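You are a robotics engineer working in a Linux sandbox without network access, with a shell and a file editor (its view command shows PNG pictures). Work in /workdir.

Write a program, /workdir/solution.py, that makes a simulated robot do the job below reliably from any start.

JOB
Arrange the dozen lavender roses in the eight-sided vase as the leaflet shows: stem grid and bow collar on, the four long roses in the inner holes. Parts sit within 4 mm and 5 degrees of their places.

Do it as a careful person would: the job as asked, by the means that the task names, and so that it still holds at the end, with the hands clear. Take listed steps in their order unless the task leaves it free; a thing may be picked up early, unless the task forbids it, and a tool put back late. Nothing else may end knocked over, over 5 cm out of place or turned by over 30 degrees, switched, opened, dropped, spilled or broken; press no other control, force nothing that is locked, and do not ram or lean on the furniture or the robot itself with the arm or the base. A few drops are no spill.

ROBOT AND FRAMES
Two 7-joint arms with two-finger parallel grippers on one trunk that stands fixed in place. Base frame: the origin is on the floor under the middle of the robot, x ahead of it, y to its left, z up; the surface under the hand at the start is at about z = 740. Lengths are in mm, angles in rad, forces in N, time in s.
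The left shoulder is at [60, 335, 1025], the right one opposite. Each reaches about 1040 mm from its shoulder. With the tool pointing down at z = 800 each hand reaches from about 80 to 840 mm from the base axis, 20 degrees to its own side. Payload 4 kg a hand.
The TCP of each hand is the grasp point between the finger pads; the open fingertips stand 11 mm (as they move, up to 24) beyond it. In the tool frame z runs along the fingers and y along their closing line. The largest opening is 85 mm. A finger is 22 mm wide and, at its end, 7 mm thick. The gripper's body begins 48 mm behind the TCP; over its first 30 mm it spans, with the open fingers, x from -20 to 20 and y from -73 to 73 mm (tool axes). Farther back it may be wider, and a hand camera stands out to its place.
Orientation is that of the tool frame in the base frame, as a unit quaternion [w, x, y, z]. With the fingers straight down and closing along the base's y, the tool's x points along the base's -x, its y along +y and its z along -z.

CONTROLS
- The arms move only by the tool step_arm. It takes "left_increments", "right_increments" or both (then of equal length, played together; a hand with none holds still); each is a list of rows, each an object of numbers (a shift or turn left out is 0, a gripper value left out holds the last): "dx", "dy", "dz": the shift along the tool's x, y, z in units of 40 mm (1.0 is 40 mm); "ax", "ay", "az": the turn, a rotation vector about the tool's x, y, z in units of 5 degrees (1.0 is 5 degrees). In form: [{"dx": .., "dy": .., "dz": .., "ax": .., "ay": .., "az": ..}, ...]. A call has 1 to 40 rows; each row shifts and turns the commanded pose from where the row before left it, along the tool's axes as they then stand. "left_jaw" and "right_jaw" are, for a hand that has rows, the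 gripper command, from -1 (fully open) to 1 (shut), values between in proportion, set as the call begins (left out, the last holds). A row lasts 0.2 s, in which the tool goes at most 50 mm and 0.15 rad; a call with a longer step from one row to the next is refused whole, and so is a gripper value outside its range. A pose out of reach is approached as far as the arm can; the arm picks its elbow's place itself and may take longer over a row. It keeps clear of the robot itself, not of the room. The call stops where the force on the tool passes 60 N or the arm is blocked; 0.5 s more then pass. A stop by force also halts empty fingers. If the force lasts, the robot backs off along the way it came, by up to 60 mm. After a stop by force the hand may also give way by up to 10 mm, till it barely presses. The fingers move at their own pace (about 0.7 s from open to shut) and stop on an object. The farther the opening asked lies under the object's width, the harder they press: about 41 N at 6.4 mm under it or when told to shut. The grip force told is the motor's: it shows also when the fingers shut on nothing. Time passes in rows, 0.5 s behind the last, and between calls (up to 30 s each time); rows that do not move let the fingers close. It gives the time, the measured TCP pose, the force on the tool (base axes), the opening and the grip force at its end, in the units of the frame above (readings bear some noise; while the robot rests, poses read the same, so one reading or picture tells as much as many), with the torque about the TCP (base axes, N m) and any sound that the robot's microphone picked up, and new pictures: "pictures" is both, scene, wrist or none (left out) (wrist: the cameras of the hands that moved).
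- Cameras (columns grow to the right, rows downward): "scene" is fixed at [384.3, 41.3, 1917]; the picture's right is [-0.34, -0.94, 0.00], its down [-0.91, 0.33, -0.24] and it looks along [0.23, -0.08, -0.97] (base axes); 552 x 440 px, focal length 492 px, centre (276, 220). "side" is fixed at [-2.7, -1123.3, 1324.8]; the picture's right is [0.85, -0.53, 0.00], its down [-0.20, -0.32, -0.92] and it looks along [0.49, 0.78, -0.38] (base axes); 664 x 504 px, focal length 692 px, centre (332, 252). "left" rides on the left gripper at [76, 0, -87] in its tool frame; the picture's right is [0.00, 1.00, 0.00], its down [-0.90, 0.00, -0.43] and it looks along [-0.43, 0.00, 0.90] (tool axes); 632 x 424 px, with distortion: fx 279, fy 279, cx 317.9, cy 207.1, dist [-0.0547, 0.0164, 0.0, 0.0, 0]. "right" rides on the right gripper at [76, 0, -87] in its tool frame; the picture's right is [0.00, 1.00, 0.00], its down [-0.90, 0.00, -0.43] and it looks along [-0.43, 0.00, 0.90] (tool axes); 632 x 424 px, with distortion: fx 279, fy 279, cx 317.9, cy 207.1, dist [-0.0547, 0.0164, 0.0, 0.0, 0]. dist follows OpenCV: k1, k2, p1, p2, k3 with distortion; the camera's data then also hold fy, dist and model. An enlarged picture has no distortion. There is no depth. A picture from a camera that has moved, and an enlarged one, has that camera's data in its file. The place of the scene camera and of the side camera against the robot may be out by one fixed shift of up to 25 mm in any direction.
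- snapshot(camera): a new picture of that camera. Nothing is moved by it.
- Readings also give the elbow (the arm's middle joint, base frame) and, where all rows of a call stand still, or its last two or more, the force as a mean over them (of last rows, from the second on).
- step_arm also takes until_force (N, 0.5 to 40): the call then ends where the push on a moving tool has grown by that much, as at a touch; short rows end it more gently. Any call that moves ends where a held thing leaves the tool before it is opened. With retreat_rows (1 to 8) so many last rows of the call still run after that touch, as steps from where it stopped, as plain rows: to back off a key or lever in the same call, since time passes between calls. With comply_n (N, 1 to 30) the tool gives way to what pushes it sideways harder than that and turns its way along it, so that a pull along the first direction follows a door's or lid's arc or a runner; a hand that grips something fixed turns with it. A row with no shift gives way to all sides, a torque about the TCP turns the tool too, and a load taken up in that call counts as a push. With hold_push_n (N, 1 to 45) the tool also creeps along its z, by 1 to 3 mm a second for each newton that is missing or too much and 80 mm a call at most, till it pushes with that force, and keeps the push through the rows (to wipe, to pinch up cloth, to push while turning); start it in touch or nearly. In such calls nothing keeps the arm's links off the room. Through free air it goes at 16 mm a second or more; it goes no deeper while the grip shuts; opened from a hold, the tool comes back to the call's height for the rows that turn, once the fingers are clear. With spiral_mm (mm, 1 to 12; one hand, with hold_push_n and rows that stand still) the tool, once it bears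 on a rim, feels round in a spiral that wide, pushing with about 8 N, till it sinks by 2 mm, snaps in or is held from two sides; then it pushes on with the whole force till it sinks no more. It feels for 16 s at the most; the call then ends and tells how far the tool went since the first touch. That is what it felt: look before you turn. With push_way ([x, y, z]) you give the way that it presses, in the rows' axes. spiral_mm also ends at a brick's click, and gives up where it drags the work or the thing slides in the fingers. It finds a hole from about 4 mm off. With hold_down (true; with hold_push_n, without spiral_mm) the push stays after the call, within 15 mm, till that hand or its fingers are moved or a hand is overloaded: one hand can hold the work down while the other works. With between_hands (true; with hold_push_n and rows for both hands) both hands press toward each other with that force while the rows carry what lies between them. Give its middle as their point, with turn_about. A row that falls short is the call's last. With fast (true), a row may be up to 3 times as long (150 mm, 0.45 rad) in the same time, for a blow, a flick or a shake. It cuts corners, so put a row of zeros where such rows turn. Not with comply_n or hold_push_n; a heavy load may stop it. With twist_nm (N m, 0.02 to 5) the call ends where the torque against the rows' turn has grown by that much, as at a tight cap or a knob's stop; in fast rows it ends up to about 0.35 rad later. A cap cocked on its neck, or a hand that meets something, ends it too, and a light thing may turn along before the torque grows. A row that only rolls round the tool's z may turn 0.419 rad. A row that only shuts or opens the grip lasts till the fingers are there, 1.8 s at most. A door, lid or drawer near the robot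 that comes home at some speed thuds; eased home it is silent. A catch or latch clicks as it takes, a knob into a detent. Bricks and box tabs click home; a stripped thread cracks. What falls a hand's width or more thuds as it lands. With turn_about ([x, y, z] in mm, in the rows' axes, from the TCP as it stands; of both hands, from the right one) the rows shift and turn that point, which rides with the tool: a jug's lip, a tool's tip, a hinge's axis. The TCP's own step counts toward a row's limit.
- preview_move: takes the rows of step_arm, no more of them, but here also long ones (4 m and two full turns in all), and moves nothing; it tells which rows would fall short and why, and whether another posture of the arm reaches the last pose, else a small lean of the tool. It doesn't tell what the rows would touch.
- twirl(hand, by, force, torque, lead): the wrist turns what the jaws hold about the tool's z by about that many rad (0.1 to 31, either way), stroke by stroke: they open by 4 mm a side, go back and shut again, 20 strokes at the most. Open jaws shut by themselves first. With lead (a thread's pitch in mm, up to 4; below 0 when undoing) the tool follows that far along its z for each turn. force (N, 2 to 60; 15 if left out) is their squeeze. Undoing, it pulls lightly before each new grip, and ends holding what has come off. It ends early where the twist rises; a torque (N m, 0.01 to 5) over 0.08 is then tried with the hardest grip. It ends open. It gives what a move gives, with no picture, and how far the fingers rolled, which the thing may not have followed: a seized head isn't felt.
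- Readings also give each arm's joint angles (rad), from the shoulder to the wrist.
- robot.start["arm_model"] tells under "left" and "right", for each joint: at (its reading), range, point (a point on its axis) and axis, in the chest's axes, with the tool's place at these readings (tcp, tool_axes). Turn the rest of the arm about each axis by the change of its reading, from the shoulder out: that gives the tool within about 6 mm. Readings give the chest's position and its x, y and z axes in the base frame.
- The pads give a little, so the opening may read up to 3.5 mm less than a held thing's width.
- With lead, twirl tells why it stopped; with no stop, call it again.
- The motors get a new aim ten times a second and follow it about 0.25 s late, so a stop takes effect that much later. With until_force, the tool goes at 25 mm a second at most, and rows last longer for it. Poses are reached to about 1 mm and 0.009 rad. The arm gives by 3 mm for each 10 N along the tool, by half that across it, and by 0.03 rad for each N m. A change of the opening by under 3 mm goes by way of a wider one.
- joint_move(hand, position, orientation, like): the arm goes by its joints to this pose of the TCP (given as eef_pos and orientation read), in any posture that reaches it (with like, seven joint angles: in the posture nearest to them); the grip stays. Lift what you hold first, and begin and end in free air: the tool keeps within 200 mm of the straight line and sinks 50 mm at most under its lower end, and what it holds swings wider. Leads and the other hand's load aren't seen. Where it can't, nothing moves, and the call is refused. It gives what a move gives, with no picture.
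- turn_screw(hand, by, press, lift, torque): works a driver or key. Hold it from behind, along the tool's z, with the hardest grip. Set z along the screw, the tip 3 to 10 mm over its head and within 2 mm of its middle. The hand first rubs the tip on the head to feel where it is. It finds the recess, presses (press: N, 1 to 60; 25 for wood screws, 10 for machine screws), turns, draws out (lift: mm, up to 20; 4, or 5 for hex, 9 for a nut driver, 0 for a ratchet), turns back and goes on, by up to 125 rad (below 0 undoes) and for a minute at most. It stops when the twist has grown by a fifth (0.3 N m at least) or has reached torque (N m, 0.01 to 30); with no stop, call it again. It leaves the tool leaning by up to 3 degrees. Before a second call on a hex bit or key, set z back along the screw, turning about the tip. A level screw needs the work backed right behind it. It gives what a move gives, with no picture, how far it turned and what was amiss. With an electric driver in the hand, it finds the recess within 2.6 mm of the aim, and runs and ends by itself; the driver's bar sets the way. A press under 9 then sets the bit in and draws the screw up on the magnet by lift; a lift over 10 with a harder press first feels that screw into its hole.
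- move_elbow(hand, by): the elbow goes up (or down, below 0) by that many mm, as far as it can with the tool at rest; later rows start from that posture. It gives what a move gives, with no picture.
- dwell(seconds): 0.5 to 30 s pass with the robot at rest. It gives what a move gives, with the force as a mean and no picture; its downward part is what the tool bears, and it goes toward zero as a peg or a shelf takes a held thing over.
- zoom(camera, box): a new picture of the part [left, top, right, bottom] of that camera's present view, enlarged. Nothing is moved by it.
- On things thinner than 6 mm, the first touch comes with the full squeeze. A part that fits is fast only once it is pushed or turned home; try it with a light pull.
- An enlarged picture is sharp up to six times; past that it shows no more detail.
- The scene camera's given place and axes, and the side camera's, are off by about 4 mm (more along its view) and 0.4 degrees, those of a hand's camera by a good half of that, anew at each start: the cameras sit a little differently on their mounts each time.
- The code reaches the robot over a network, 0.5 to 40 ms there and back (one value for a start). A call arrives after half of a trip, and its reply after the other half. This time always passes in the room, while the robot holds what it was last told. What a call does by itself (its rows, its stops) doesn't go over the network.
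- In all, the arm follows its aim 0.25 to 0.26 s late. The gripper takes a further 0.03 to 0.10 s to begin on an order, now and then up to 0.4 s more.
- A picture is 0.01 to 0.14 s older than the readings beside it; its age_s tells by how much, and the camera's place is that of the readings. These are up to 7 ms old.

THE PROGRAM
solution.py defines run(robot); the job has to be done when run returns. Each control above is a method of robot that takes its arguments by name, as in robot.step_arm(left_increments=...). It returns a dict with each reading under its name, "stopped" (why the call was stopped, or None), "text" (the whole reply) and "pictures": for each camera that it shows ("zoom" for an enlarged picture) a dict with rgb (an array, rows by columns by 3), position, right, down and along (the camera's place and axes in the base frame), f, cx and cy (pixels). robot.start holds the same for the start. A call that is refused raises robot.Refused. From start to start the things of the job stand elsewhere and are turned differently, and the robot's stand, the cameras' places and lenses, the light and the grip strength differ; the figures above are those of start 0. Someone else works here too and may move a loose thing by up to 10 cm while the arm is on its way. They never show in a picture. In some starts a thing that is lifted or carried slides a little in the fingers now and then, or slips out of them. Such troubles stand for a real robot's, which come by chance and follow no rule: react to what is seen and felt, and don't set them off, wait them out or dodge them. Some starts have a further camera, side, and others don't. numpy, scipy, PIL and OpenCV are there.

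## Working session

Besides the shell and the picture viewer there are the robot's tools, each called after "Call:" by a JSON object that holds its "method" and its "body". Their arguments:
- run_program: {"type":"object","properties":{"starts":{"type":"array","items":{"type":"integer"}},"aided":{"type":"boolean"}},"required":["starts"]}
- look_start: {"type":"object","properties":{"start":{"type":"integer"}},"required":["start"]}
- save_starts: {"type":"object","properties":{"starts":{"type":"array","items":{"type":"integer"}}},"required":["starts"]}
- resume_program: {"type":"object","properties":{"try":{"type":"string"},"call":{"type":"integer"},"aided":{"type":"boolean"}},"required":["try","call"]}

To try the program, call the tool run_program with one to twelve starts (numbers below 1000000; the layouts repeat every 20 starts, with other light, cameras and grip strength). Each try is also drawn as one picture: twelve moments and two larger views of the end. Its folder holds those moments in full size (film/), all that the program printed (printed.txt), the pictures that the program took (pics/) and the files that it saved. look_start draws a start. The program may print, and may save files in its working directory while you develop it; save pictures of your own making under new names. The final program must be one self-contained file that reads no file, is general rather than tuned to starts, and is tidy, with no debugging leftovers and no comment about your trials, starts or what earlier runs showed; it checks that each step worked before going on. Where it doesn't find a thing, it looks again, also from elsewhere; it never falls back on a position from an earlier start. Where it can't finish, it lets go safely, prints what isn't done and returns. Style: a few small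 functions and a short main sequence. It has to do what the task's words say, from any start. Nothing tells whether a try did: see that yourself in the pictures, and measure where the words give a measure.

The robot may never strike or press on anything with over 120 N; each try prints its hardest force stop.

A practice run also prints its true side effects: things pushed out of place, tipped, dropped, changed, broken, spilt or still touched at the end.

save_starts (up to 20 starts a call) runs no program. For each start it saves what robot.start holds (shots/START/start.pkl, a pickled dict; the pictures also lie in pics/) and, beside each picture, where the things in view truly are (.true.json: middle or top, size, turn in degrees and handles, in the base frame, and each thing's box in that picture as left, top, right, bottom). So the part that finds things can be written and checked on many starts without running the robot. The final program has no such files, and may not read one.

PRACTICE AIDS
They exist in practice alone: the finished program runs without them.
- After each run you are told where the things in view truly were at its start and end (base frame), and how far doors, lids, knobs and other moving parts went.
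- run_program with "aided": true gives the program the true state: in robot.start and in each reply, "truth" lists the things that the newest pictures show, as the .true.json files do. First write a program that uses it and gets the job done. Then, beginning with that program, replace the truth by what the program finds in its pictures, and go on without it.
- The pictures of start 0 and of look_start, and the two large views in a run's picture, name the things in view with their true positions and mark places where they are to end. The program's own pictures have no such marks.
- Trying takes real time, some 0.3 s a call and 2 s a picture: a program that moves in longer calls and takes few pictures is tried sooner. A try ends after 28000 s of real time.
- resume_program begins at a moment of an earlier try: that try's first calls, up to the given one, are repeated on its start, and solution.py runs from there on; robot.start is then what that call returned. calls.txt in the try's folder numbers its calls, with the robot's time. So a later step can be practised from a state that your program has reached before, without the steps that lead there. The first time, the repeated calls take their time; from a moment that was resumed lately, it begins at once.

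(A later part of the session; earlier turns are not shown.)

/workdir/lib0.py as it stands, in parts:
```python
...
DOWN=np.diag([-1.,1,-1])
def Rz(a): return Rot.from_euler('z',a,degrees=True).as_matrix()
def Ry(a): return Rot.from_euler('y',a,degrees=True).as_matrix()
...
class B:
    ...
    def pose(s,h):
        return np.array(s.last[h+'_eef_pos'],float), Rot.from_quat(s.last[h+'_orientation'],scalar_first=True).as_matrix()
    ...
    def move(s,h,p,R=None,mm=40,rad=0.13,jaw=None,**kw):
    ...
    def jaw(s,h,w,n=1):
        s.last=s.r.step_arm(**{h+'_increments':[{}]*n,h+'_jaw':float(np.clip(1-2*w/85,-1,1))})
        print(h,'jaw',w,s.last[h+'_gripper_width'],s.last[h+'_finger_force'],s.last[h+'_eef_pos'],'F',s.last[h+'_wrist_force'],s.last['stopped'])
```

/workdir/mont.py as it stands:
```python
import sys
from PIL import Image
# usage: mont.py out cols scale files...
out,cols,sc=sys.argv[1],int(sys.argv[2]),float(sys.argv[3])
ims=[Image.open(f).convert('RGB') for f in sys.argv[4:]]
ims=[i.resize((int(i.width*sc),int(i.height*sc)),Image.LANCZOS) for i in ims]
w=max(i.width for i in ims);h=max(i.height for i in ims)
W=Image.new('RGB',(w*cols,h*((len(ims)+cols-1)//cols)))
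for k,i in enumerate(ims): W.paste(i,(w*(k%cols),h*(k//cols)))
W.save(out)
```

```bash
cd /workdir; ls runs/003_start5/pics; python3 mont.py pics/a.png 2 1.2 runs/003_start5/pics/00[1-4]_zoom.png; python3 mont.py pics/b.png 2 1 runs/003_start5/pics/00[5-8]_*.png runs/003_start5/pics/011_{right,side}.png
```

```text
000_left.json
000_left.png
000_right.json
000_right.png
000_scene.json
000_scene.png
000_side.json
000_side.png
001_zoom.json
001_zoom.png
002_zoom.json
002_zoom.png
003_zoom.json
003_zoom.png
004_zoom.json
004_zoom.png
007_right.json
007_right.png
009_zoom.json
009_zoom.png
011_right.json
011_right.png
012_zoom.json
012_zoom.png
013_right.json
013_right.png
014_zoom.json
014_zoom.png
015_right.json
015_right.png
015_scene.json
015_scene.pngTraceback (most recent call last):
  File "/workdir/mont.py", line 5, in <module>
    ims=[Image.open(f).convert('RGB') for f in sys.argv[4:]]
         ~~~~~~~~~~^^^
    fp = builtins.open(filename, "rb")
FileNotFoundError: [Errno 2] No such file or directory: 'runs/003_start5/pics/011_side.png'
```

View /workdir/pics/a.png

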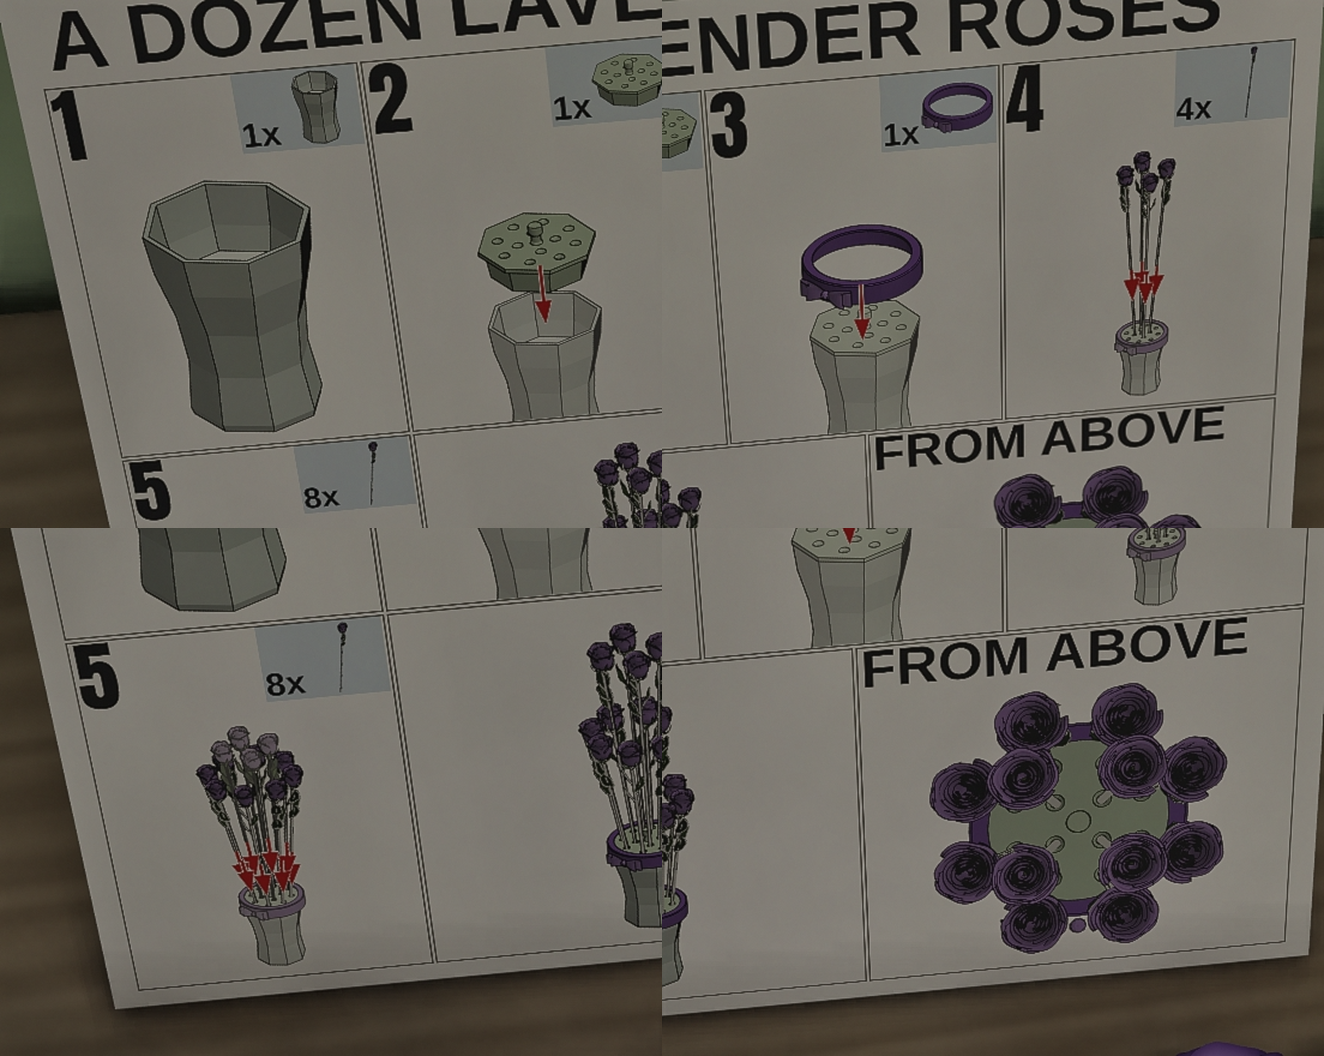

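View /workdir/pics/b.png

```text
The path /workdir/pics/b.png does not exist. Please provide a valid path.
```

```bash
cd /workdir; python3 mont.py pics/b.png 2 1 runs/003_start5/pics/{007_right,009_zoom,011_right,012_zoom}.png
```

```text
(no output)
```

View /workdir/pics/b.png

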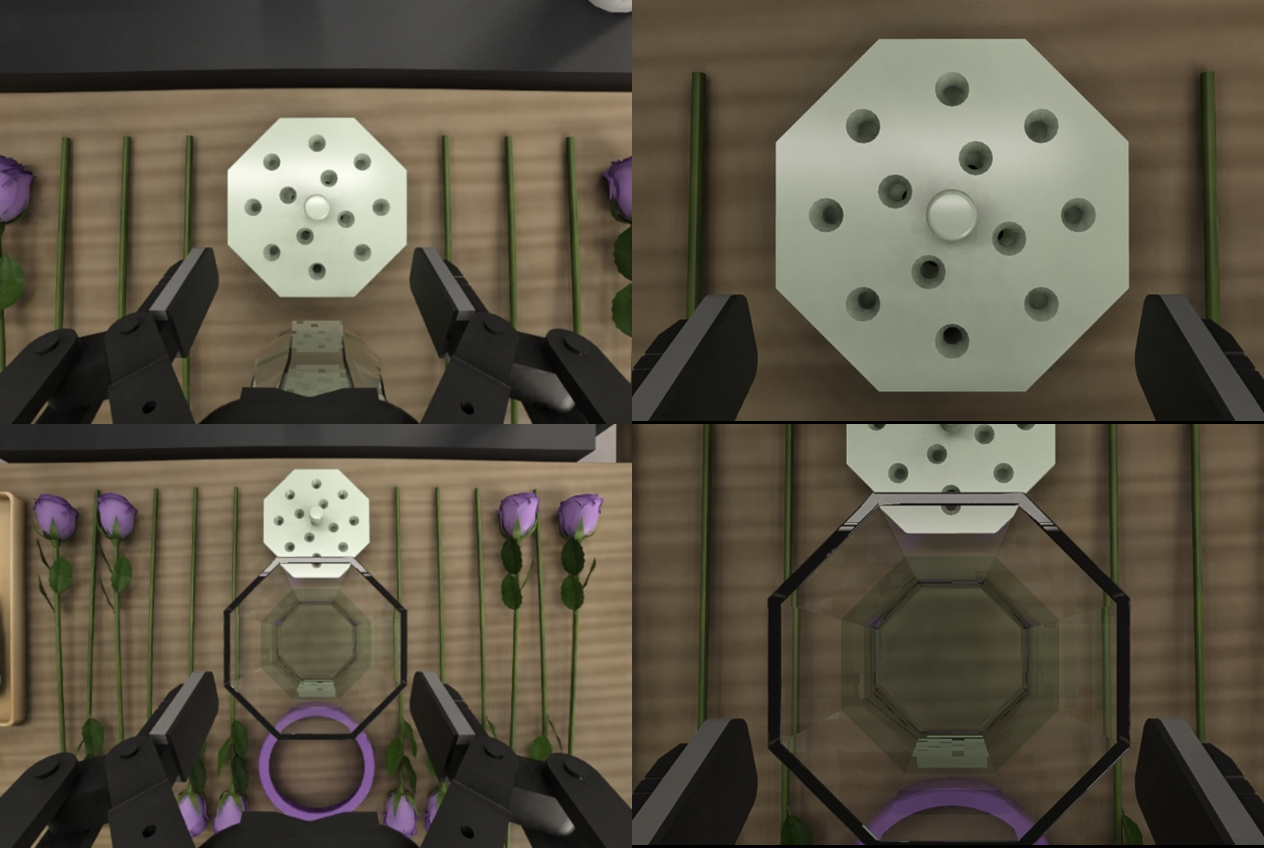

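```bash
cd /workdir
cat > kin.py <<'E'
import numpy as np
from scipy.spatial.transform import Rotation as Rot
class Kin:
    def __init__(s,start,hand):
        m=start['arm_model'][hand]
        o=np.array(start['chest position']);A=np.array(start['chest axes'])
        s.at=np.array(m['at']);s.lo,s.hi=np.array(m['range']).T
        s.pt=np.array(m['point'])@A+o;s.ax=np.array(m['axis'])@A
        s.ax/=np.linalg.norm(s.ax,axis=1)[:,None]
        s.tcp=np.array(m['tcp'])@A+o;s.R=(np.array(m['tool_axes'])@A).T
    def fk(s,q):
        q=np.atleast_2d(q);n=len(q)
        R=np.tile(np.eye(3),(n,1,1));t=np.zeros((n,3));P=[];A=[]
        for j in range(7):
            p=R@s.pt[j]+t;P.append(p);A.append(R@s.ax[j])
            R=R@Rot.from_rotvec(np.outer(q[:,j]-s.at[j],s.ax[j])).as_matrix()
            t=p-R@s.pt[j]
        return R@s.tcp+t,R@s.R,np.stack(P,1),np.stack(A,1)
    def ik(s,p,R,q,it=30,margin=0.08):
        q=np.atleast_2d(q).copy()
        for _ in range(it):
            tp,tR,P,A=s.fk(q)
            e=np.c_[(p-tp)/300,Rot.from_matrix(R@tR.transpose(0,2,1)).as_rotvec()]
            J=np.concatenate([np.cross(A,tp[:,None]-P)/300,A],2)
            d=(J@np.linalg.solve(J.transpose(0,2,1)@J+0.003*np.eye(6),e[...,None]))[...,0]
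            q=np.clip(q+d/np.maximum(1,2*np.abs(d).max(1))[:,None],s.lo+margin,s.hi-margin)
        return q,np.abs(e).max(1)<0.005
E
python3 - <<'E'
import pickle,time,numpy as np
from kin import *
from lib0 import *
np.set_printoptions(precision=2,suppress=True,linewidth=150)
st=pickle.load(open('shots/5/start.pkl','rb'))
K=Kin(st,'right')
print(K.fk([0.375, 0.846, -0.702, 1.41, 0.148, 1.302, 2.126])[:3])
K=Kin(st,'left')
print(K.fk([-1.216, 0.262, -1.286, 1.573, 0.251, 1.496, 3.061])[0])
rng=np.random.default_rng(0)
def show(name,p,R):
    t=time.time();q,ok=K.ik(np.array(p),R,rng.uniform(K.lo,K.hi,(200,7)));q=q[ok&(q[:,1]>0)]
    el=K.fk(q)[2][:,3];o=np.argsort(el[:,1]);o=[i for i in o if el[i,2]>1100]
    print(name,ok.sum(),round(time.time()-t,2))
    for i in o[::max(1,len(o)//8)]: print('  ',q[i],el[i].round())
show('short',[534,158,765],Rz(180)@DOWN)
show('long',[600,323,765],DOWN)
show('ins',[450,130,1300],np.array([[0,0,1],[-1,0,0],[0,-1,0]]).T)
E
```

```text
(array([[322.39,  39.72, 886.86]]), array([[[-0.9 , -0.  , -0.43],
        [-0.  ,  1.  ,  0.  ],
        [ 0.43,  0.  , -0.9 ]]]), array([[[  59.9 , -330.1 ,  896.3 ],
        [  61.89, -335.12, 1024.7 ],
        [ 210.74, -283.38, 1164.15],
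        [ 352.98, -222.14, 1306.8 ],
        [ 420.14,  -47.71, 1214.37],
        [ 456.36,   39.3 , 1165.85],
        [ 383.85,   39.5 , 1014.97]]]))
[[ 398.34  398.21 1101.28]]
short 103 0.03
   [ 1.04  1.36  1.5   1.67 -1.36  1.48  0.61] [ 278.  -21. 1109.]
   [ 0.8   0.92  0.77  1.66 -0.79  0.9   0.3 ] [ 301.   92. 1275.]
   [ 0.7   0.87  0.59  1.66  2.52 -0.81 -2.97] [ 311.  126. 1294.]
   [ 0.47  0.81  0.19  1.65  2.93 -0.71  2.97] [ 335.  198. 1314.]
   [ 0.44  0.81  0.15  1.65  2.97 -0.7   2.93] [ 338.  205. 1315.]
   [ 0.35  0.81  0.01  1.64 -0.01  0.69 -0.33] [ 347.  230. 1316.]
   [ 0.08  0.86 -0.44  1.63  0.49  0.76 -0.74] [ 377.  310. 1300.]
   [-0.1   0.98 -0.78  1.62  0.84  0.91 -1.01] [ 404.  372. 1264.]
   [-0.26  1.23 -1.24  1.62 -1.91 -1.24  1.9 ] [ 439.  442. 1170.]
long 100 0.03
   [ 0.66  1.37  1.49  1.53 -1.36  1.5  -2.28] [ 394.   87. 1104.]
   [ 0.46  0.99  0.82  1.52 -0.82  0.99 -2.54] [ 382.  180. 1250.]
   [ 0.13  0.87  0.21  1.51 -0.23  0.79 -2.97] [ 379.  293. 1296.]
   [ 0.1   0.86  0.16  1.51  2.97 -0.79  0.12] [ 379.  303. 1297.]
   [-0.08  0.87 -0.15  1.5  -2.97 -0.78 -0.14] [ 380.  360. 1296.]
   [-0.1   0.88 -0.19  1.5   0.2   0.79  2.97] [ 380.  367. 1295.]
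   [-0.32  0.96 -0.6   1.49  0.64  0.9   2.65] [ 384.  444. 1268.]
   [-0.43  1.06 -0.85  1.48  0.88  1.01  2.5 ] [ 387.  489. 1236.]
ins 100 0.03
   [ 0.05  0.29  0.43  1.72  1.61 -1.95 -1.13] [ 184.  329. 1427.]
   [-0.24  0.28  0.05  1.71  1.68 -1.84 -1.13] [ 173.  363. 1429.]
   [-0.59  0.32 -0.41  1.69  1.76 -1.7  -1.16] [ 164.  406. 1425.]
   [-0.97  0.47 -1.02  1.68 -1.2   1.44  1.92] [ 157.  488. 1403.]
   [-1.03  0.52 -1.14  1.68 -1.14  1.36  1.89] [ 158.  510. 1392.]
   [-1.09  0.63 -1.33  1.68  2.12 -1.23 -1.33] [ 164.  550. 1368.]
   [-1.09  0.94 -1.72  1.68 -0.59  0.91  1.5 ] [ 205.  635. 1276.]
   [-1.03  1.11 -1.9   1.68 -0.28  0.81  1.23] [ 239.  658. 1219.]
   [-0.93  1.28 -2.12  1.68 -2.97 -0.78 -2.29] [ 287.  662. 1149.]
```

```bash
cd /workdir; cat lib0.py kin.py > solution.py; cat >> solution.py <<'E'
import pickle,time
np.set_printoptions(precision=2,suppress=True,linewidth=150)
def run(robot):
    b=B(robot);K={h:Kin(robot.start,h) for h in('left','right')};rng=np.random.default_rng(0)
    log=[]
    def jm(h,p,R,like=None,quiet=False):
        q0=np.array(b.last[h+'_joint angles']);p=np.array(p,float)
        ref=q0 if like is None else np.array(like)
        q,ok=K[h].ik(p,R,np.r_[[ref],rng.uniform(K[h].lo,K[h].hi,(200,7))]);q=q[ok]
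        q=q[K[h].fk(q)[2][:,3,2]>1150]
        if not len(q): print('unreach',p);return False
        q=q[np.argmin(np.linalg.norm(q-ref,axis=1))]
        t=b.last['time']
        try: b.last=robot.joint_move(hand=h,position=p.tolist(),orientation=Rot.from_matrix(R).as_quat(scalar_first=True).tolist(),like=q.tolist())
        except robot.Refused as e: print('refused',e,q0,q);return False
        p1,R1=b.pose(h)
        print('jm',h,'dt',round(b.last['time']-t,1),'maxdq',np.abs(q-q0).max().round(2),'qerr',np.abs(b.last[h+'_joint angles']-q).max().round(3),'err',p1-p,np.degrees(Rot.from_matrix(R1@R.T).as_rotvec()),b.last['stopped'])
        return True
    def look(h,target,az,tilt,d):
        R=Rz(az)@Ry(25.5-tilt)@DOWN
        c=np.array(target)-d*R@np.array([-.43,0,.903])
        if jm(h,c-R@np.array([76,0,-87.]),R):
            t=time.time();r=robot.zoom(camera=h,box=[160,100,476,312]);log.append(r)
    jm('left',[350,450,1100],Rz(30)@DOWN)
    g=[292,40,779]
    for az,tilt,d in [(0,0,330),(60,25,300),(120,20,300),(180,8,360),(90,45,260),(30,35,240)]:
        look('right',g,az,tilt,d)
    jm('right',[300,-250,1100],Rz(60)@DOWN)
    jm('left',[620,412,900],DOWN,like=[-.3,.96,-.6,1.5,.64,.9,2.65])
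    b.jaw('left',26)
    b.move('left',[620,412,790],DOWN,pictures='wrist');print(b.last['left_joint angles'])
    b.move('left',[620,412,750],DOWN,mm=2,until_force=4);print(b.last['text'])
    p=b.pose('left')[0]
    b.move('left',p+[0,0,3.5],DOWN)
    b.jaw('left',0)
    b.move('left',p+[0,0,60],DOWN,mm=10)
    b.move('left',p+[0,0,250],DOWN,pictures='both');print(b.last['left_joint angles'])
    def rose(): print([(t['centre'],t['yaw'],t['tilt']) for t in b.last['truth'] if 'rose' in t['name'] and t['centre'][2]>800])
    rose()
    for i in range(2):
        robot.zoom(camera='side',box=[100,50,500,350])
        b.last=robot.dwell(seconds=10);print(b.last['left_wrist_force'],b.last['left_ft_torque'],b.last['left_gripper_width']);rose()
    V=np.array([[0,0,1],[-1,0,0],[0,-1,0.]]).T
    jm('left',[450,200,1300],V,like=[-1.03,.52,-1.14,1.68,-1.14,1.36,1.89]);rose()
    look('right',[450,200,1000],50,65,280)
    look('right',[450,200,1000],20,65,230)
    log.append(robot.snapshot(camera='left'))
    for d in ([1,0,0],[0,1,0],[0,0,1],[-2,0,0],[0,-2,0],[0,0,0],[0,0,0],[0,0,-50],[0,0,-100],[0,0,0]):
        b.move('left',b.pose('left')[0]+d,V,mm=10);print(b.last['left_joint angles'])
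    pickle.dump(log,open('log.pkl','wb'))
E
```

```text
(no output)
```

Call:
{"method": "run_program", "body": {"starts": [5], "aided": true}}

```text
start 5: the program ran to its end; ended at 76 s after 40 calls; force stops 0; side effects: dz long is still touched; picture: runs/004_start5/film.png
truly, at the start (base frame, mm): eight-sided vase middle [450.0, 40.0, 840.0], turned -67.0 degrees; stem grid middle [292.0, 40.0, 774.0], turned -67.0 degrees; bow collar middle [630.0, 40.0, 755.0], turned 90.0 degrees; long lavender rose middle [596.0, 412.0, 754.0], turned 180.0 degrees; long lavender rose middle [596.0, 323.0, 754.0], turned 180.0 degrees; long lavender rose middle [596.0, -243.0, 754.0], turned 180.0 degrees; long lavender rose middle [596.0, -332.0, 754.0], turned 180.0 degrees; short lavender rose middle [474.0, 368.0, 754.0], turned 0.0 degrees; short lavender rose middle [474.0, 278.0, 754.0], turned 0.0 degrees; short lavender rose middle [474.0, 218.0, 754.0], turned 0.0 degrees; short lavender rose middle [474.0, 158.0, 754.0], turned 0.0 degrees; short lavender rose middle [474.0, -78.0, 754.0], turned 0.0 degrees; short lavender rose middle [474.0, -138.0, 754.0], turned 0.0 degrees; short lavender rose middle [474.0, -198.0, 754.0], turned 0.0 degrees; short lavender rose middle [474.0, -288.0, 754.0], turned 0.0 degrees
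truly, at the end (base frame, mm): eight-sided vase middle [450.0, 40.0, 840.0], turned -67.0 degrees; stem grid middle [292.0, 40.0, 774.0], turned -67.0 degrees; bow collar middle [630.0, 40.0, 755.0], turned 90.0 degrees; long lavender rose middle [449.0, 185.0, 1175.0], turned -91.0 degrees; long lavender rose middle [596.0, 323.0, 754.0], turned 180.0 degrees; long lavender rose middle [596.0, -243.0, 754.0], turned 180.0 degrees; long lavender rose middle [596.0, -332.0, 754.0], turned 180.0 degrees; short lavender rose middle [474.0, 367.0, 754.0], turned 0.0 degrees; short lavender rose middle [474.0, 278.0, 754.0], turned 0.0 degrees; short lavender rose middle [474.0, 218.0, 754.0], turned 0.0 degrees; short lavender rose middle [474.0, 158.0, 754.0], turned 0.0 degrees; short lavender rose middle [474.0, -78.0, 754.0], turned 0.0 degrees; short lavender rose middle [474.0, -138.0, 754.0], turned 0.0 degrees; short lavender rose middle [474.0, -198.0, 754.0], turned 0.0 degrees; short lavender rose middle [474.0, -288.0, 754.0], turned 0.0 degrees
] w 6.2 19.5
left t 33.5 to [ 619.   412.4 1013.9] err [ 0.5 -0.6  0.8] [ 0.23  0.11 -0.23] F [0.2, -0.5, -1.4] T [-0.07, -0.11, 0.01] w 6.2 19.5
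[-0.464, 0.749, -0.738, 1.021, 0.48, 1.527, 2.997]
[([596.0, 412.0, 1001.0], -175.0, 89)]
[0.5, 0.2, -0.3] [-0.01, -0.11, -0.01] 6.2
[([596.0, 412.0, 1001.0], -176.0, 89)]
[0.0, -0.1, -0.9] [-0.02, -0.12, 0.03] 6.2
[([596.0, 412.0, 1001.0], -176.0, 89)]
jm left dt 6.2 maxdq 1.54 qerr 0.005 err [0.4 0.5 0. ] [0.   0.34 0.11] None
[([451.0, 186.0, 1323.0], -90.0, 0)]
jm right dt 2.9 maxdq 0.79 qerr 0.067 err [-0.27  0.55 -0.02] [-0.01  0.14 -0.05] None
jm right dt 2.1 maxdq 0.52 qerr 0.072 err [-0.26 -0.3  -0.06] [ 0.24 -0.02  0.16] None
left t 66.6 to [ 451.3  200.5 1299.8] err [ 0.1 -0.2 -0.2] [ 0.   -0.23  0.  ] F [0.1, 0.3, -0.7] T [-0.01, -0.01, 0.01] w 6.2 19.6
[-1.124, 0.574, -1.107, 1.604, -1.061, 1.506, 1.85]
left t 67.3 to [ 451.4  201.3 1299.6] err [ 0.1  0.  -0.2] [ 0.   -0.23  0.  ] F [0.2, -0.1, -0.9] T [0.02, 0.01, 0.03] w 6.2 19.0
[-1.124, 0.574, -1.107, 1.604, -1.059, 1.508, 1.85]
left t 68.0 to [ 451.5  201.3 1300.4] err [0.  0.1 0. ] [0.   0.23 0.  ] F [0.6, 0.0, -0.3] T [0.0, -0.03, -0.02] w 6.2 19.5
[-1.124, 0.572, -1.105, 1.6, -1.061, 1.51, 1.838]
left t 68.8 to [ 449.5  201.4 1300.4] err [-0.1  0.2 -0.2] [0.   0.23 0.  ] F [-0.4, 0.7, -0.5] T [0.0, 0.01, 0.03] w 6.2 19.7
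[-1.131, 0.569, -1.107, 1.607, -1.063, 1.511, 1.841]
left t 69.5 to [ 449.4  199.6 1300.2] err [ 0.1 -0.6  1.2] [ 0.   -0.23  0.  ] F [-0.3, -0.9, -0.4] T [0.04, -0.01, 0.02] w 6.2 19.7
[-1.129, 0.567, -1.11, 1.609, -1.065, 1.508, 1.848]
left t 70.2 to [ 449.5  199.  1301.4] err [ 0.   0.1 -0.1] [-0.   -0.11  0.11] F [-0.5, 0.7, -0.5] T [0.01, 0.02, 0.01] w 6.2 19.5
[-1.129, 0.567, -1.11, 1.609, -1.065, 1.508, 1.848]
left t 70.9 to [ 449.5  199.1 1301.3] err [0.1 0.1 0. ] [-0.   -0.11  0.11] F [-0.5, 0.0, -1.0] T [0.01, -0.01, 0.02] w 6.2 19.6
[-1.129, 0.567, -1.11, 1.609, -1.065, 1.508, 1.848]
left t 72.4 to [ 449.6  199.2 1251.3] err [ 0.  -1.5 -0.5] [0.11 0.34 0.  ] F [0.3, -0.4, -1.0] T [0.01, -0.02, 0.01] w 6.2 19.8
[-1.105, 0.627, -1.073, 1.703, -1.026, 1.45, 1.963]
left t 75.1 to [ 449.6  197.7 1150.8] err [0.  1.2 0.5] [ 0.06 -0.17  0.06] F [0.0, -0.9, -0.8] T [0.0, -0.01, -0.02] w 6.2 19.4
[-1.047, 0.789, -0.988, 1.84, -0.941, 1.326, 2.194]
left t 75.8 to [ 449.6  198.9 1151.3] err [0.  0.1 0. ] [ 0.   -0.23  0.  ] F [1.0, 0.4, -0.9] T [-0.02, 0.0, 0.01] w 6.2 19.4
[-1.049, 0.791, -0.988, 1.84, -0.941, 1.326, 2.194]
```

```bash
cd /workdir; d=runs/004_start5; head -40 $d/printed.txt | cut -c1-200 | grep -v ^right_; ls $d $d/pics | grep -v json; python3 mont.py pics/b.png 3 0.8 $(ls $d/pics/*.png | grep -v 000_ | grep -v scene | sed -n '2p;4p;5p;7,9p;11,13p')
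```

```text
jm left dt 4.0 maxdq 1.28 qerr 0.02 err [-0.5  0.  -0.3] [-0.08 -0.14 -0.09] None
jm right dt 1.7 maxdq 0.35 qerr 0.009 err [ 0.35  0.7  -0.11] [-0.39  0.04 -0.15] None
jm right dt 2.6 maxdq 0.66 qerr 0.025 err [-0.4   0.31 -0.06] [ 0.16 -0.01 -0.1 ] None
refused it found no way there; nothing moved [ 0.27  0.48 -1.06  1.79  0.45  1.15  2.72] [-1.38 -0.79 -1.67  1.64  2.44 -1.42  1.87]
refused it found no way there; nothing moved [ 0.27  0.48 -1.06  1.79  0.45  1.15  2.72] [-1.07 -0.69 -1.55  1.65  2.58 -1.25  2.69]
jm right dt 2.3 maxdq 0.57 qerr 0.017 err [ 0.3  -0.12 -0.15] [ 0.12 -0.08 -0.01] None
jm right dt 4.3 maxdq 1.23 qerr 0.02 err [ 0.37 -0.08  0.15] [-0.11  0.21 -0.  ] None
jm right dt 3.8 maxdq 1.17 qerr 0.01 err [ 0.3 -0.4 -0.4] [ 0.21 -0.14  0.  ] None
jm left dt 3.7 maxdq 1.17 qerr 0.01 err [ 0.3 -0.4 -0.9] [0.11 0.   0.  ] None
left jaw 26 25.6 0.1 [620.2, 411.8, 899.8] F [-0.4, -0.1, 0.4] None
left t 24.8 to [620 412 790] err [-0.6 -0.5  1.1] [ 0.23 -0.11  0.  ] F [-0.2, -0.1, 1.5] T [-0.01, 0.01, -0.01] w 25.6 0.1
[-0.469, 0.969, -0.634, 1.368, 0.62, 1.004, 2.852]
STOP stopped in row 16 (left hand): the force on the tool changed by as much as was asked; the commanded pose now lies on the row's line, as far along as the tool got
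left t 28.4 to [620 412 750] err [-1.   0.4 13.9] [-0.34  0.    0.  ] F [-0.5, -0.4, 1.0] T [0.03, -0.01, -0.01] w 25.6 0.1
time: 28.4
left_eef_pos: [619.0, 412.4, 763.9]
left_orientation: [0.0, 0.0, 1.0, -0.003]
left_wrist_force: [-0.5, -0.4, 1.0]
left_ft_torque: [0.03, -0.01, -0.01]
left_gripper_width: 25.6
left_finger_force: 0.1
left_joint angles: [-0.469, 1.011, -0.618, 1.377, 0.637, 0.956, 2.845]
left_elbow: [372.6, 492.4, 1252.4]
left joints allow a turn about the tool's z of: [0.349, -6.283]
chest position: [-0.1, -0.1, 1024.7]
chest axes: [[1.0, 0.0, 0.0], [0.0, 1.0, 0.0], [0.0, 0.0, 1.0]]
stopped in row 16 (left hand): the force on the tool changed by as much as was asked; the commanded pose now lies on the row's line, as far along as the tool got
left t 29.1 to [619.  412.4 767.4] err [ 0.4 -0.2  0.8] [0.23 0.34 0.  ] F [-0.4, 0.7, -0.2] T [-0.02, -0.01, 0.01] w 25.6 0.1
left jaw 0 6.2 19.9 [619.0, 412.3, 767.4] F [0.6, -0.6, 0.8] None
left t 32.0 to [619.  412.4 823.9] err [ 0.3 -0.1  0.9] [-0.34 -0.11  0.  ] F [0.4, 0.7, 0.9] T [0.04, -0.12, 0.01] w 6.2 19.5
left t 33.5 to [ 619.   412.4 1013.9] err [ 0.5 -0.6  0.8] [ 0.23  0.11 -0.23] F [0.2, -0.5, -1.4] T [-0.07, -0.11, 0.01] w 6.2 19.5
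[-0.464, 0.749, -0.738, 1.021, 0.48, 1.527, 2.997]
runs/004_start5:
calls.txt
film
film.png
log.pkl
pics
printed.txt
solution.py

runs/004_start5/pics:
000_left.png
000_right.png
000_scene.png
000_side.png
004_zoom.png
006_zoom.png
010_zoom.png
013_zoom.png
018_left.png
024_left.png
024_scene.png
025_zoom.png
028_zoom.png
034_zoom.png
037_zoom.png
038_left.png
```

View /workdir/pics/b.png

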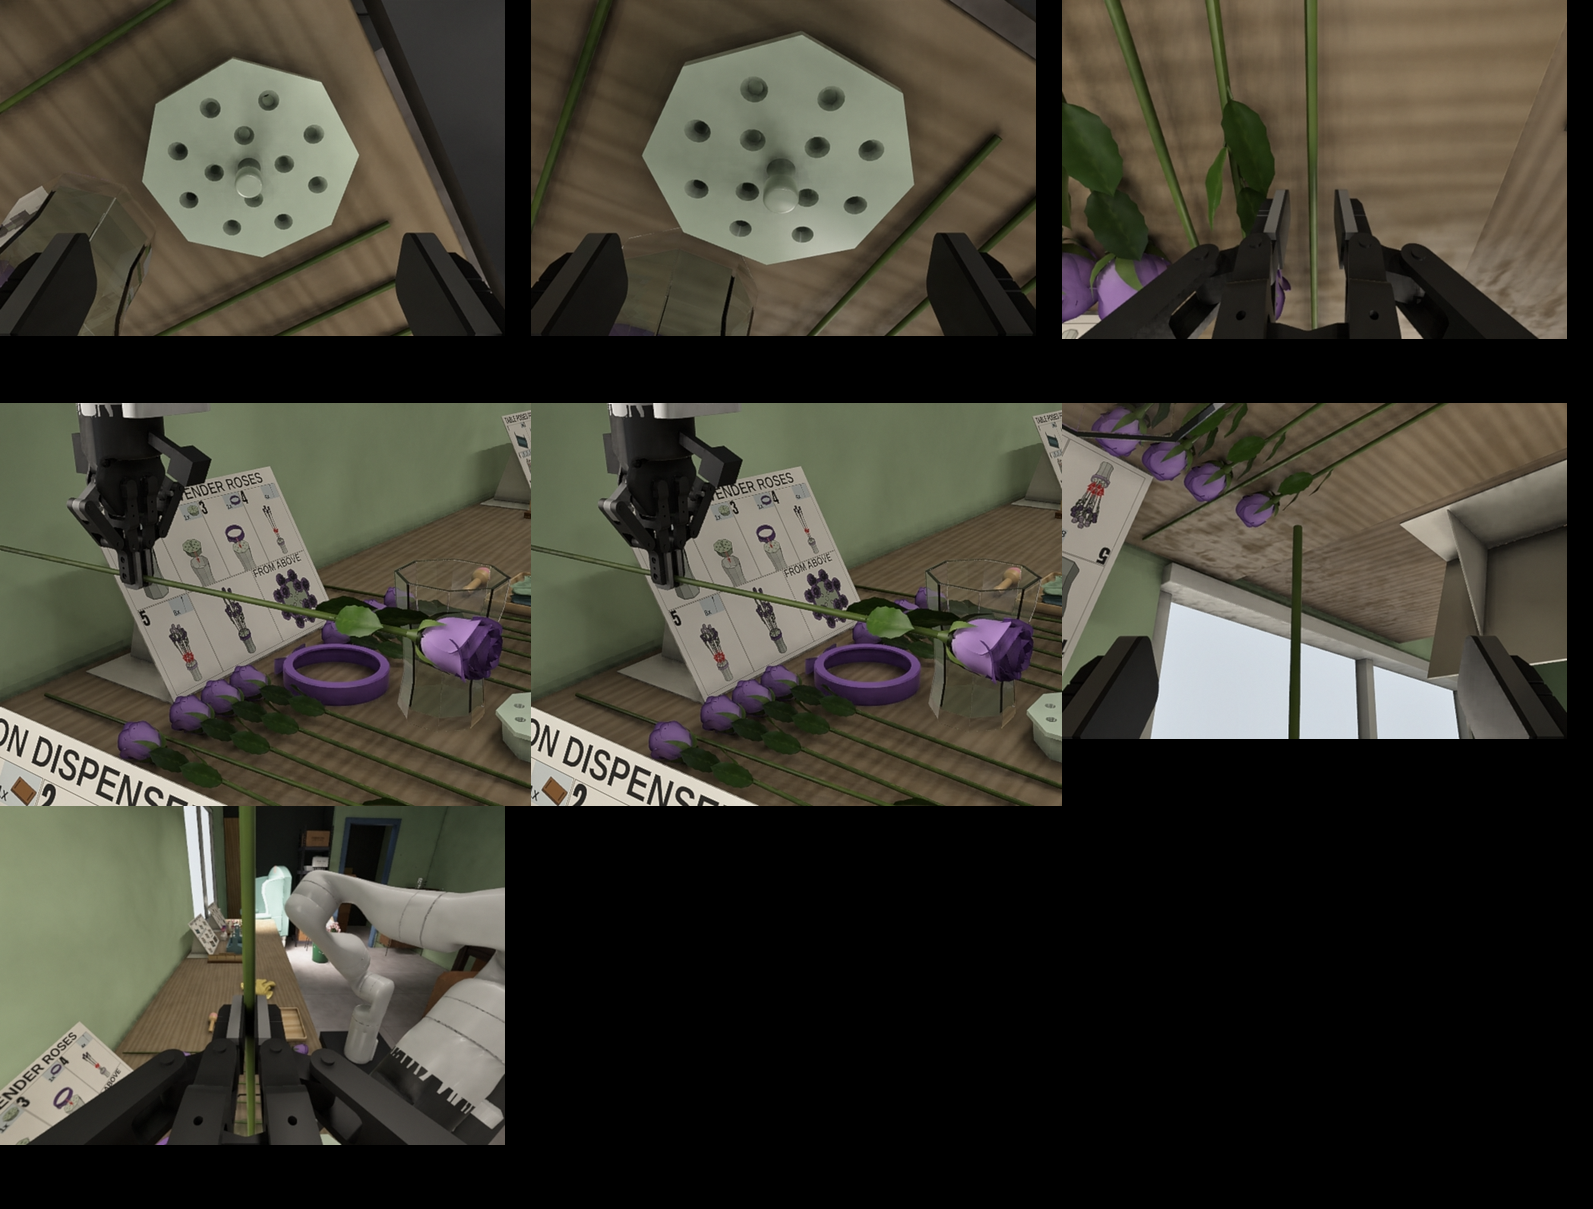

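```bash
cd /workdir; cat > vis.py <<'E'
import numpy as np, cv2, json
from scipy.spatial.transform import Rotation as Rot
from scipy.optimize import least_squares
from PIL import Image
def load(f):
    d=json.load(open(f[:-4]+'.json'));d={k:(np.array(v) if isinstance(v,list) else v) for k,v in d.items()}
    d['rgb']=np.array(Image.open(f).convert('RGB'));return d
class View:
    def __init__(s,pic,mount=np.zeros(6)):
        s.rgb=pic['rgb'];s.img=np.log(cv2.GaussianBlur(s.rgb.astype(np.float32),(0,0),0.8)+12)
        s.R0=Rot.from_matrix(np.array([pic['right'],pic['down'],pic['along']]).T).as_matrix();s.c0=np.array(pic['position'],float)
        s.f=np.array([pic['f'],pic.get('fy',pic['f'])]);s.pp=np.array([pic['cx'],pic['cy']])-0.5;s.k=pic.get('dist',[0,0])[:2]
        s.mount(mount)
    def mount(s,m):
        s.c=s.c0+s.R0@m[:3];s.R=s.R0@Rot.from_rotvec(m[3:]).as_matrix();return s
    def px(s,P):
        v=(np.asarray(P)-s.c)@s.R;u=v[...,:2]/np.maximum(v[...,2:],1);r=np.minimum((u**2).sum(-1,keepdims=True),4)
        return u*(1+s.k[0]*r+s.k[1]*r*r)*s.f+s.pp
    def at(s,uv,img=None):
        uv=uv.astype(np.float32)
        return cv2.remap(s.img if img is None else img,uv[...,0],uv[...,1],cv2.INTER_LINEAR,borderMode=cv2.BORDER_REPLICATE)
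    def edges(s,P,T,reach):
        u=s.px(P);t=s.px(P+T)-u;n=t[:,::-1]*[1,-1];n/=np.linalg.norm(n,axis=1)[:,None]
        o=np.arange(-reach,reach+.01,.25);L=u[:,None]+o[:,None]*n[:,None]
        g=np.linalg.norm(s.at(L+n[:,None])-s.at(L-n[:,None]),axis=2)
        k=(g*(1-.5*(o/reach)**2)).argmax(1);st=g[np.arange(len(g)),k]
        return u+o[k,None]*n,n,(st>0.08)&(k>0)&(k<len(o)-1)
def circle(r,n,c=(0,0,0)):
    a=np.arange(n)*2*np.pi/n
    return np.c_[r*np.cos(a),r*np.sin(a),0*a]+c,np.c_[-np.sin(a),np.cos(a),0*a]
def octagon(r,n=12,z=0):
    c=circle(r,8,(0,0,z))[0];d=np.roll(c,-1,0)-c;t=np.linspace(.06,.94,n)
    return (c[:,None]+t[:,None]*d[:,None]).reshape(-1,3),np.repeat(d/np.linalg.norm(d[0]),n,0)
def join(parts): return tuple(np.concatenate(x) for x in zip(*parts))
def Rz(a): return Rot.from_euler('z',a,degrees=True).as_matrix()
def grid_model(R=75,ro=49.6,ri=24.2,rh=6.7):
    H=[Rz(45+90*k)@[ri,0,0] for k in range(4)]+[Rz(22.5+45*k)@[ro,0,0] for k in range(8)]
    return join([octagon(R)]+[circle(rh,16,h) for h in H])
E
cat > t1.py <<'E'
from vis import *
np.set_printoptions(precision=2,suppress=True,linewidth=150)
V=[View(load(f'runs/004_start5/pics/{n}_zoom.png')) for n in('004','006','010','013')]+[View(load('runs/003_start5/pics/009_zoom.png')),View(load('runs/003_start5/pics/007_right.png')),View(load('runs/003_start5/pics/011_right.png'))]
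x=np.r_[292,40,779,-67.5,49.6,24.2,6.7,np.zeros(6),75]
def model(x):
    P,T=grid_model(x[13],*x[4:7]);R=Rz(x[3]);return P@R.T+x[:3],T@R.T
for reach in(9,6,4,3,3):
    E=[v.mount(x[7:13]).edges(*model(x),reach) for v in V]
    def res(x):
        P=model(x)[0]
        return np.concatenate([((v.mount(x[7:13]).px(P)-e)*n).sum(1)[ok] for v,(e,n,ok) in zip(V,E)]+[x[7:10]/2,x[10:13]/.004])
    r=least_squares(res,x,loss='cauchy',f_scale=.5,x_scale='jac');x=r.x
    print(x[:10],np.degrees(x[10:13]),x[13],np.median(np.abs(r.fun)))
for v in V:
    y=x.copy();v.mount(x[7:13])
    for reach in (4,3,2):
        e,n,ok=v.edges(*model(y),reach)
        r=least_squares(lambda z:((v.px(model(np.r_[z,x[4:]])[0])-e)*n).sum(1)[ok],y[:4],loss='cauchy',f_scale=.5);y[:4]=r.x
    print(y[:4]-x[:4],np.median(np.abs(r.fun)),ok.mean())
E
python3 t1.py
```

```text
[291.22  39.94 781.75 -67.36  49.57  24.26   6.35   1.44   1.15   0.14] [-0.   -0.01 -0.04] 75.27826880356129 0.3038943500826218
[291.21  39.92 781.84 -67.33  49.62  24.27   6.52   1.54   1.29   0.12] [ 0.01 -0.02 -0.06] 75.26034238817978 0.2418701002064772
[291.2   39.92 781.83 -67.32  49.66  24.27   6.53   1.54   1.31  -0.  ] [ 0.02 -0.02 -0.07] 75.29377671584005 0.24672514972413223
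[291.2   39.91 781.85 -67.31  49.66  24.27   6.53   1.53   1.34  -0.04] [ 0.02 -0.02 -0.08] 75.30532897542636 0.24410597863916064
[291.2   39.91 781.86 -67.3   49.66  24.27   6.53   1.54   1.34  -0.08] [ 0.02 -0.02 -0.09] 75.31245873620571 0.24594283308775325
[ 0.09  0.01  0.05 -0.01] 0.014349122290280115 1.0
[ 0.06 -0.07 -0.09 -0.02] 0.01606734634689342 0.9861111111111112
[ 0.01  0.27 -0.27  0.07] 0.23252962191674234 0.9791666666666666
[-0.11  0.08  0.11  0.01] 0.014927244336557155 1.0
[-0.08 -0.05 -0.05 -0.02] 0.23155722270324625 1.0
[ 0.14 -0.02  0.46 -0.04] 0.22843665177400174 1.0
[0.39 0.02 0.64 0.04] 0.25819663532001325 0.9305555555555556
```

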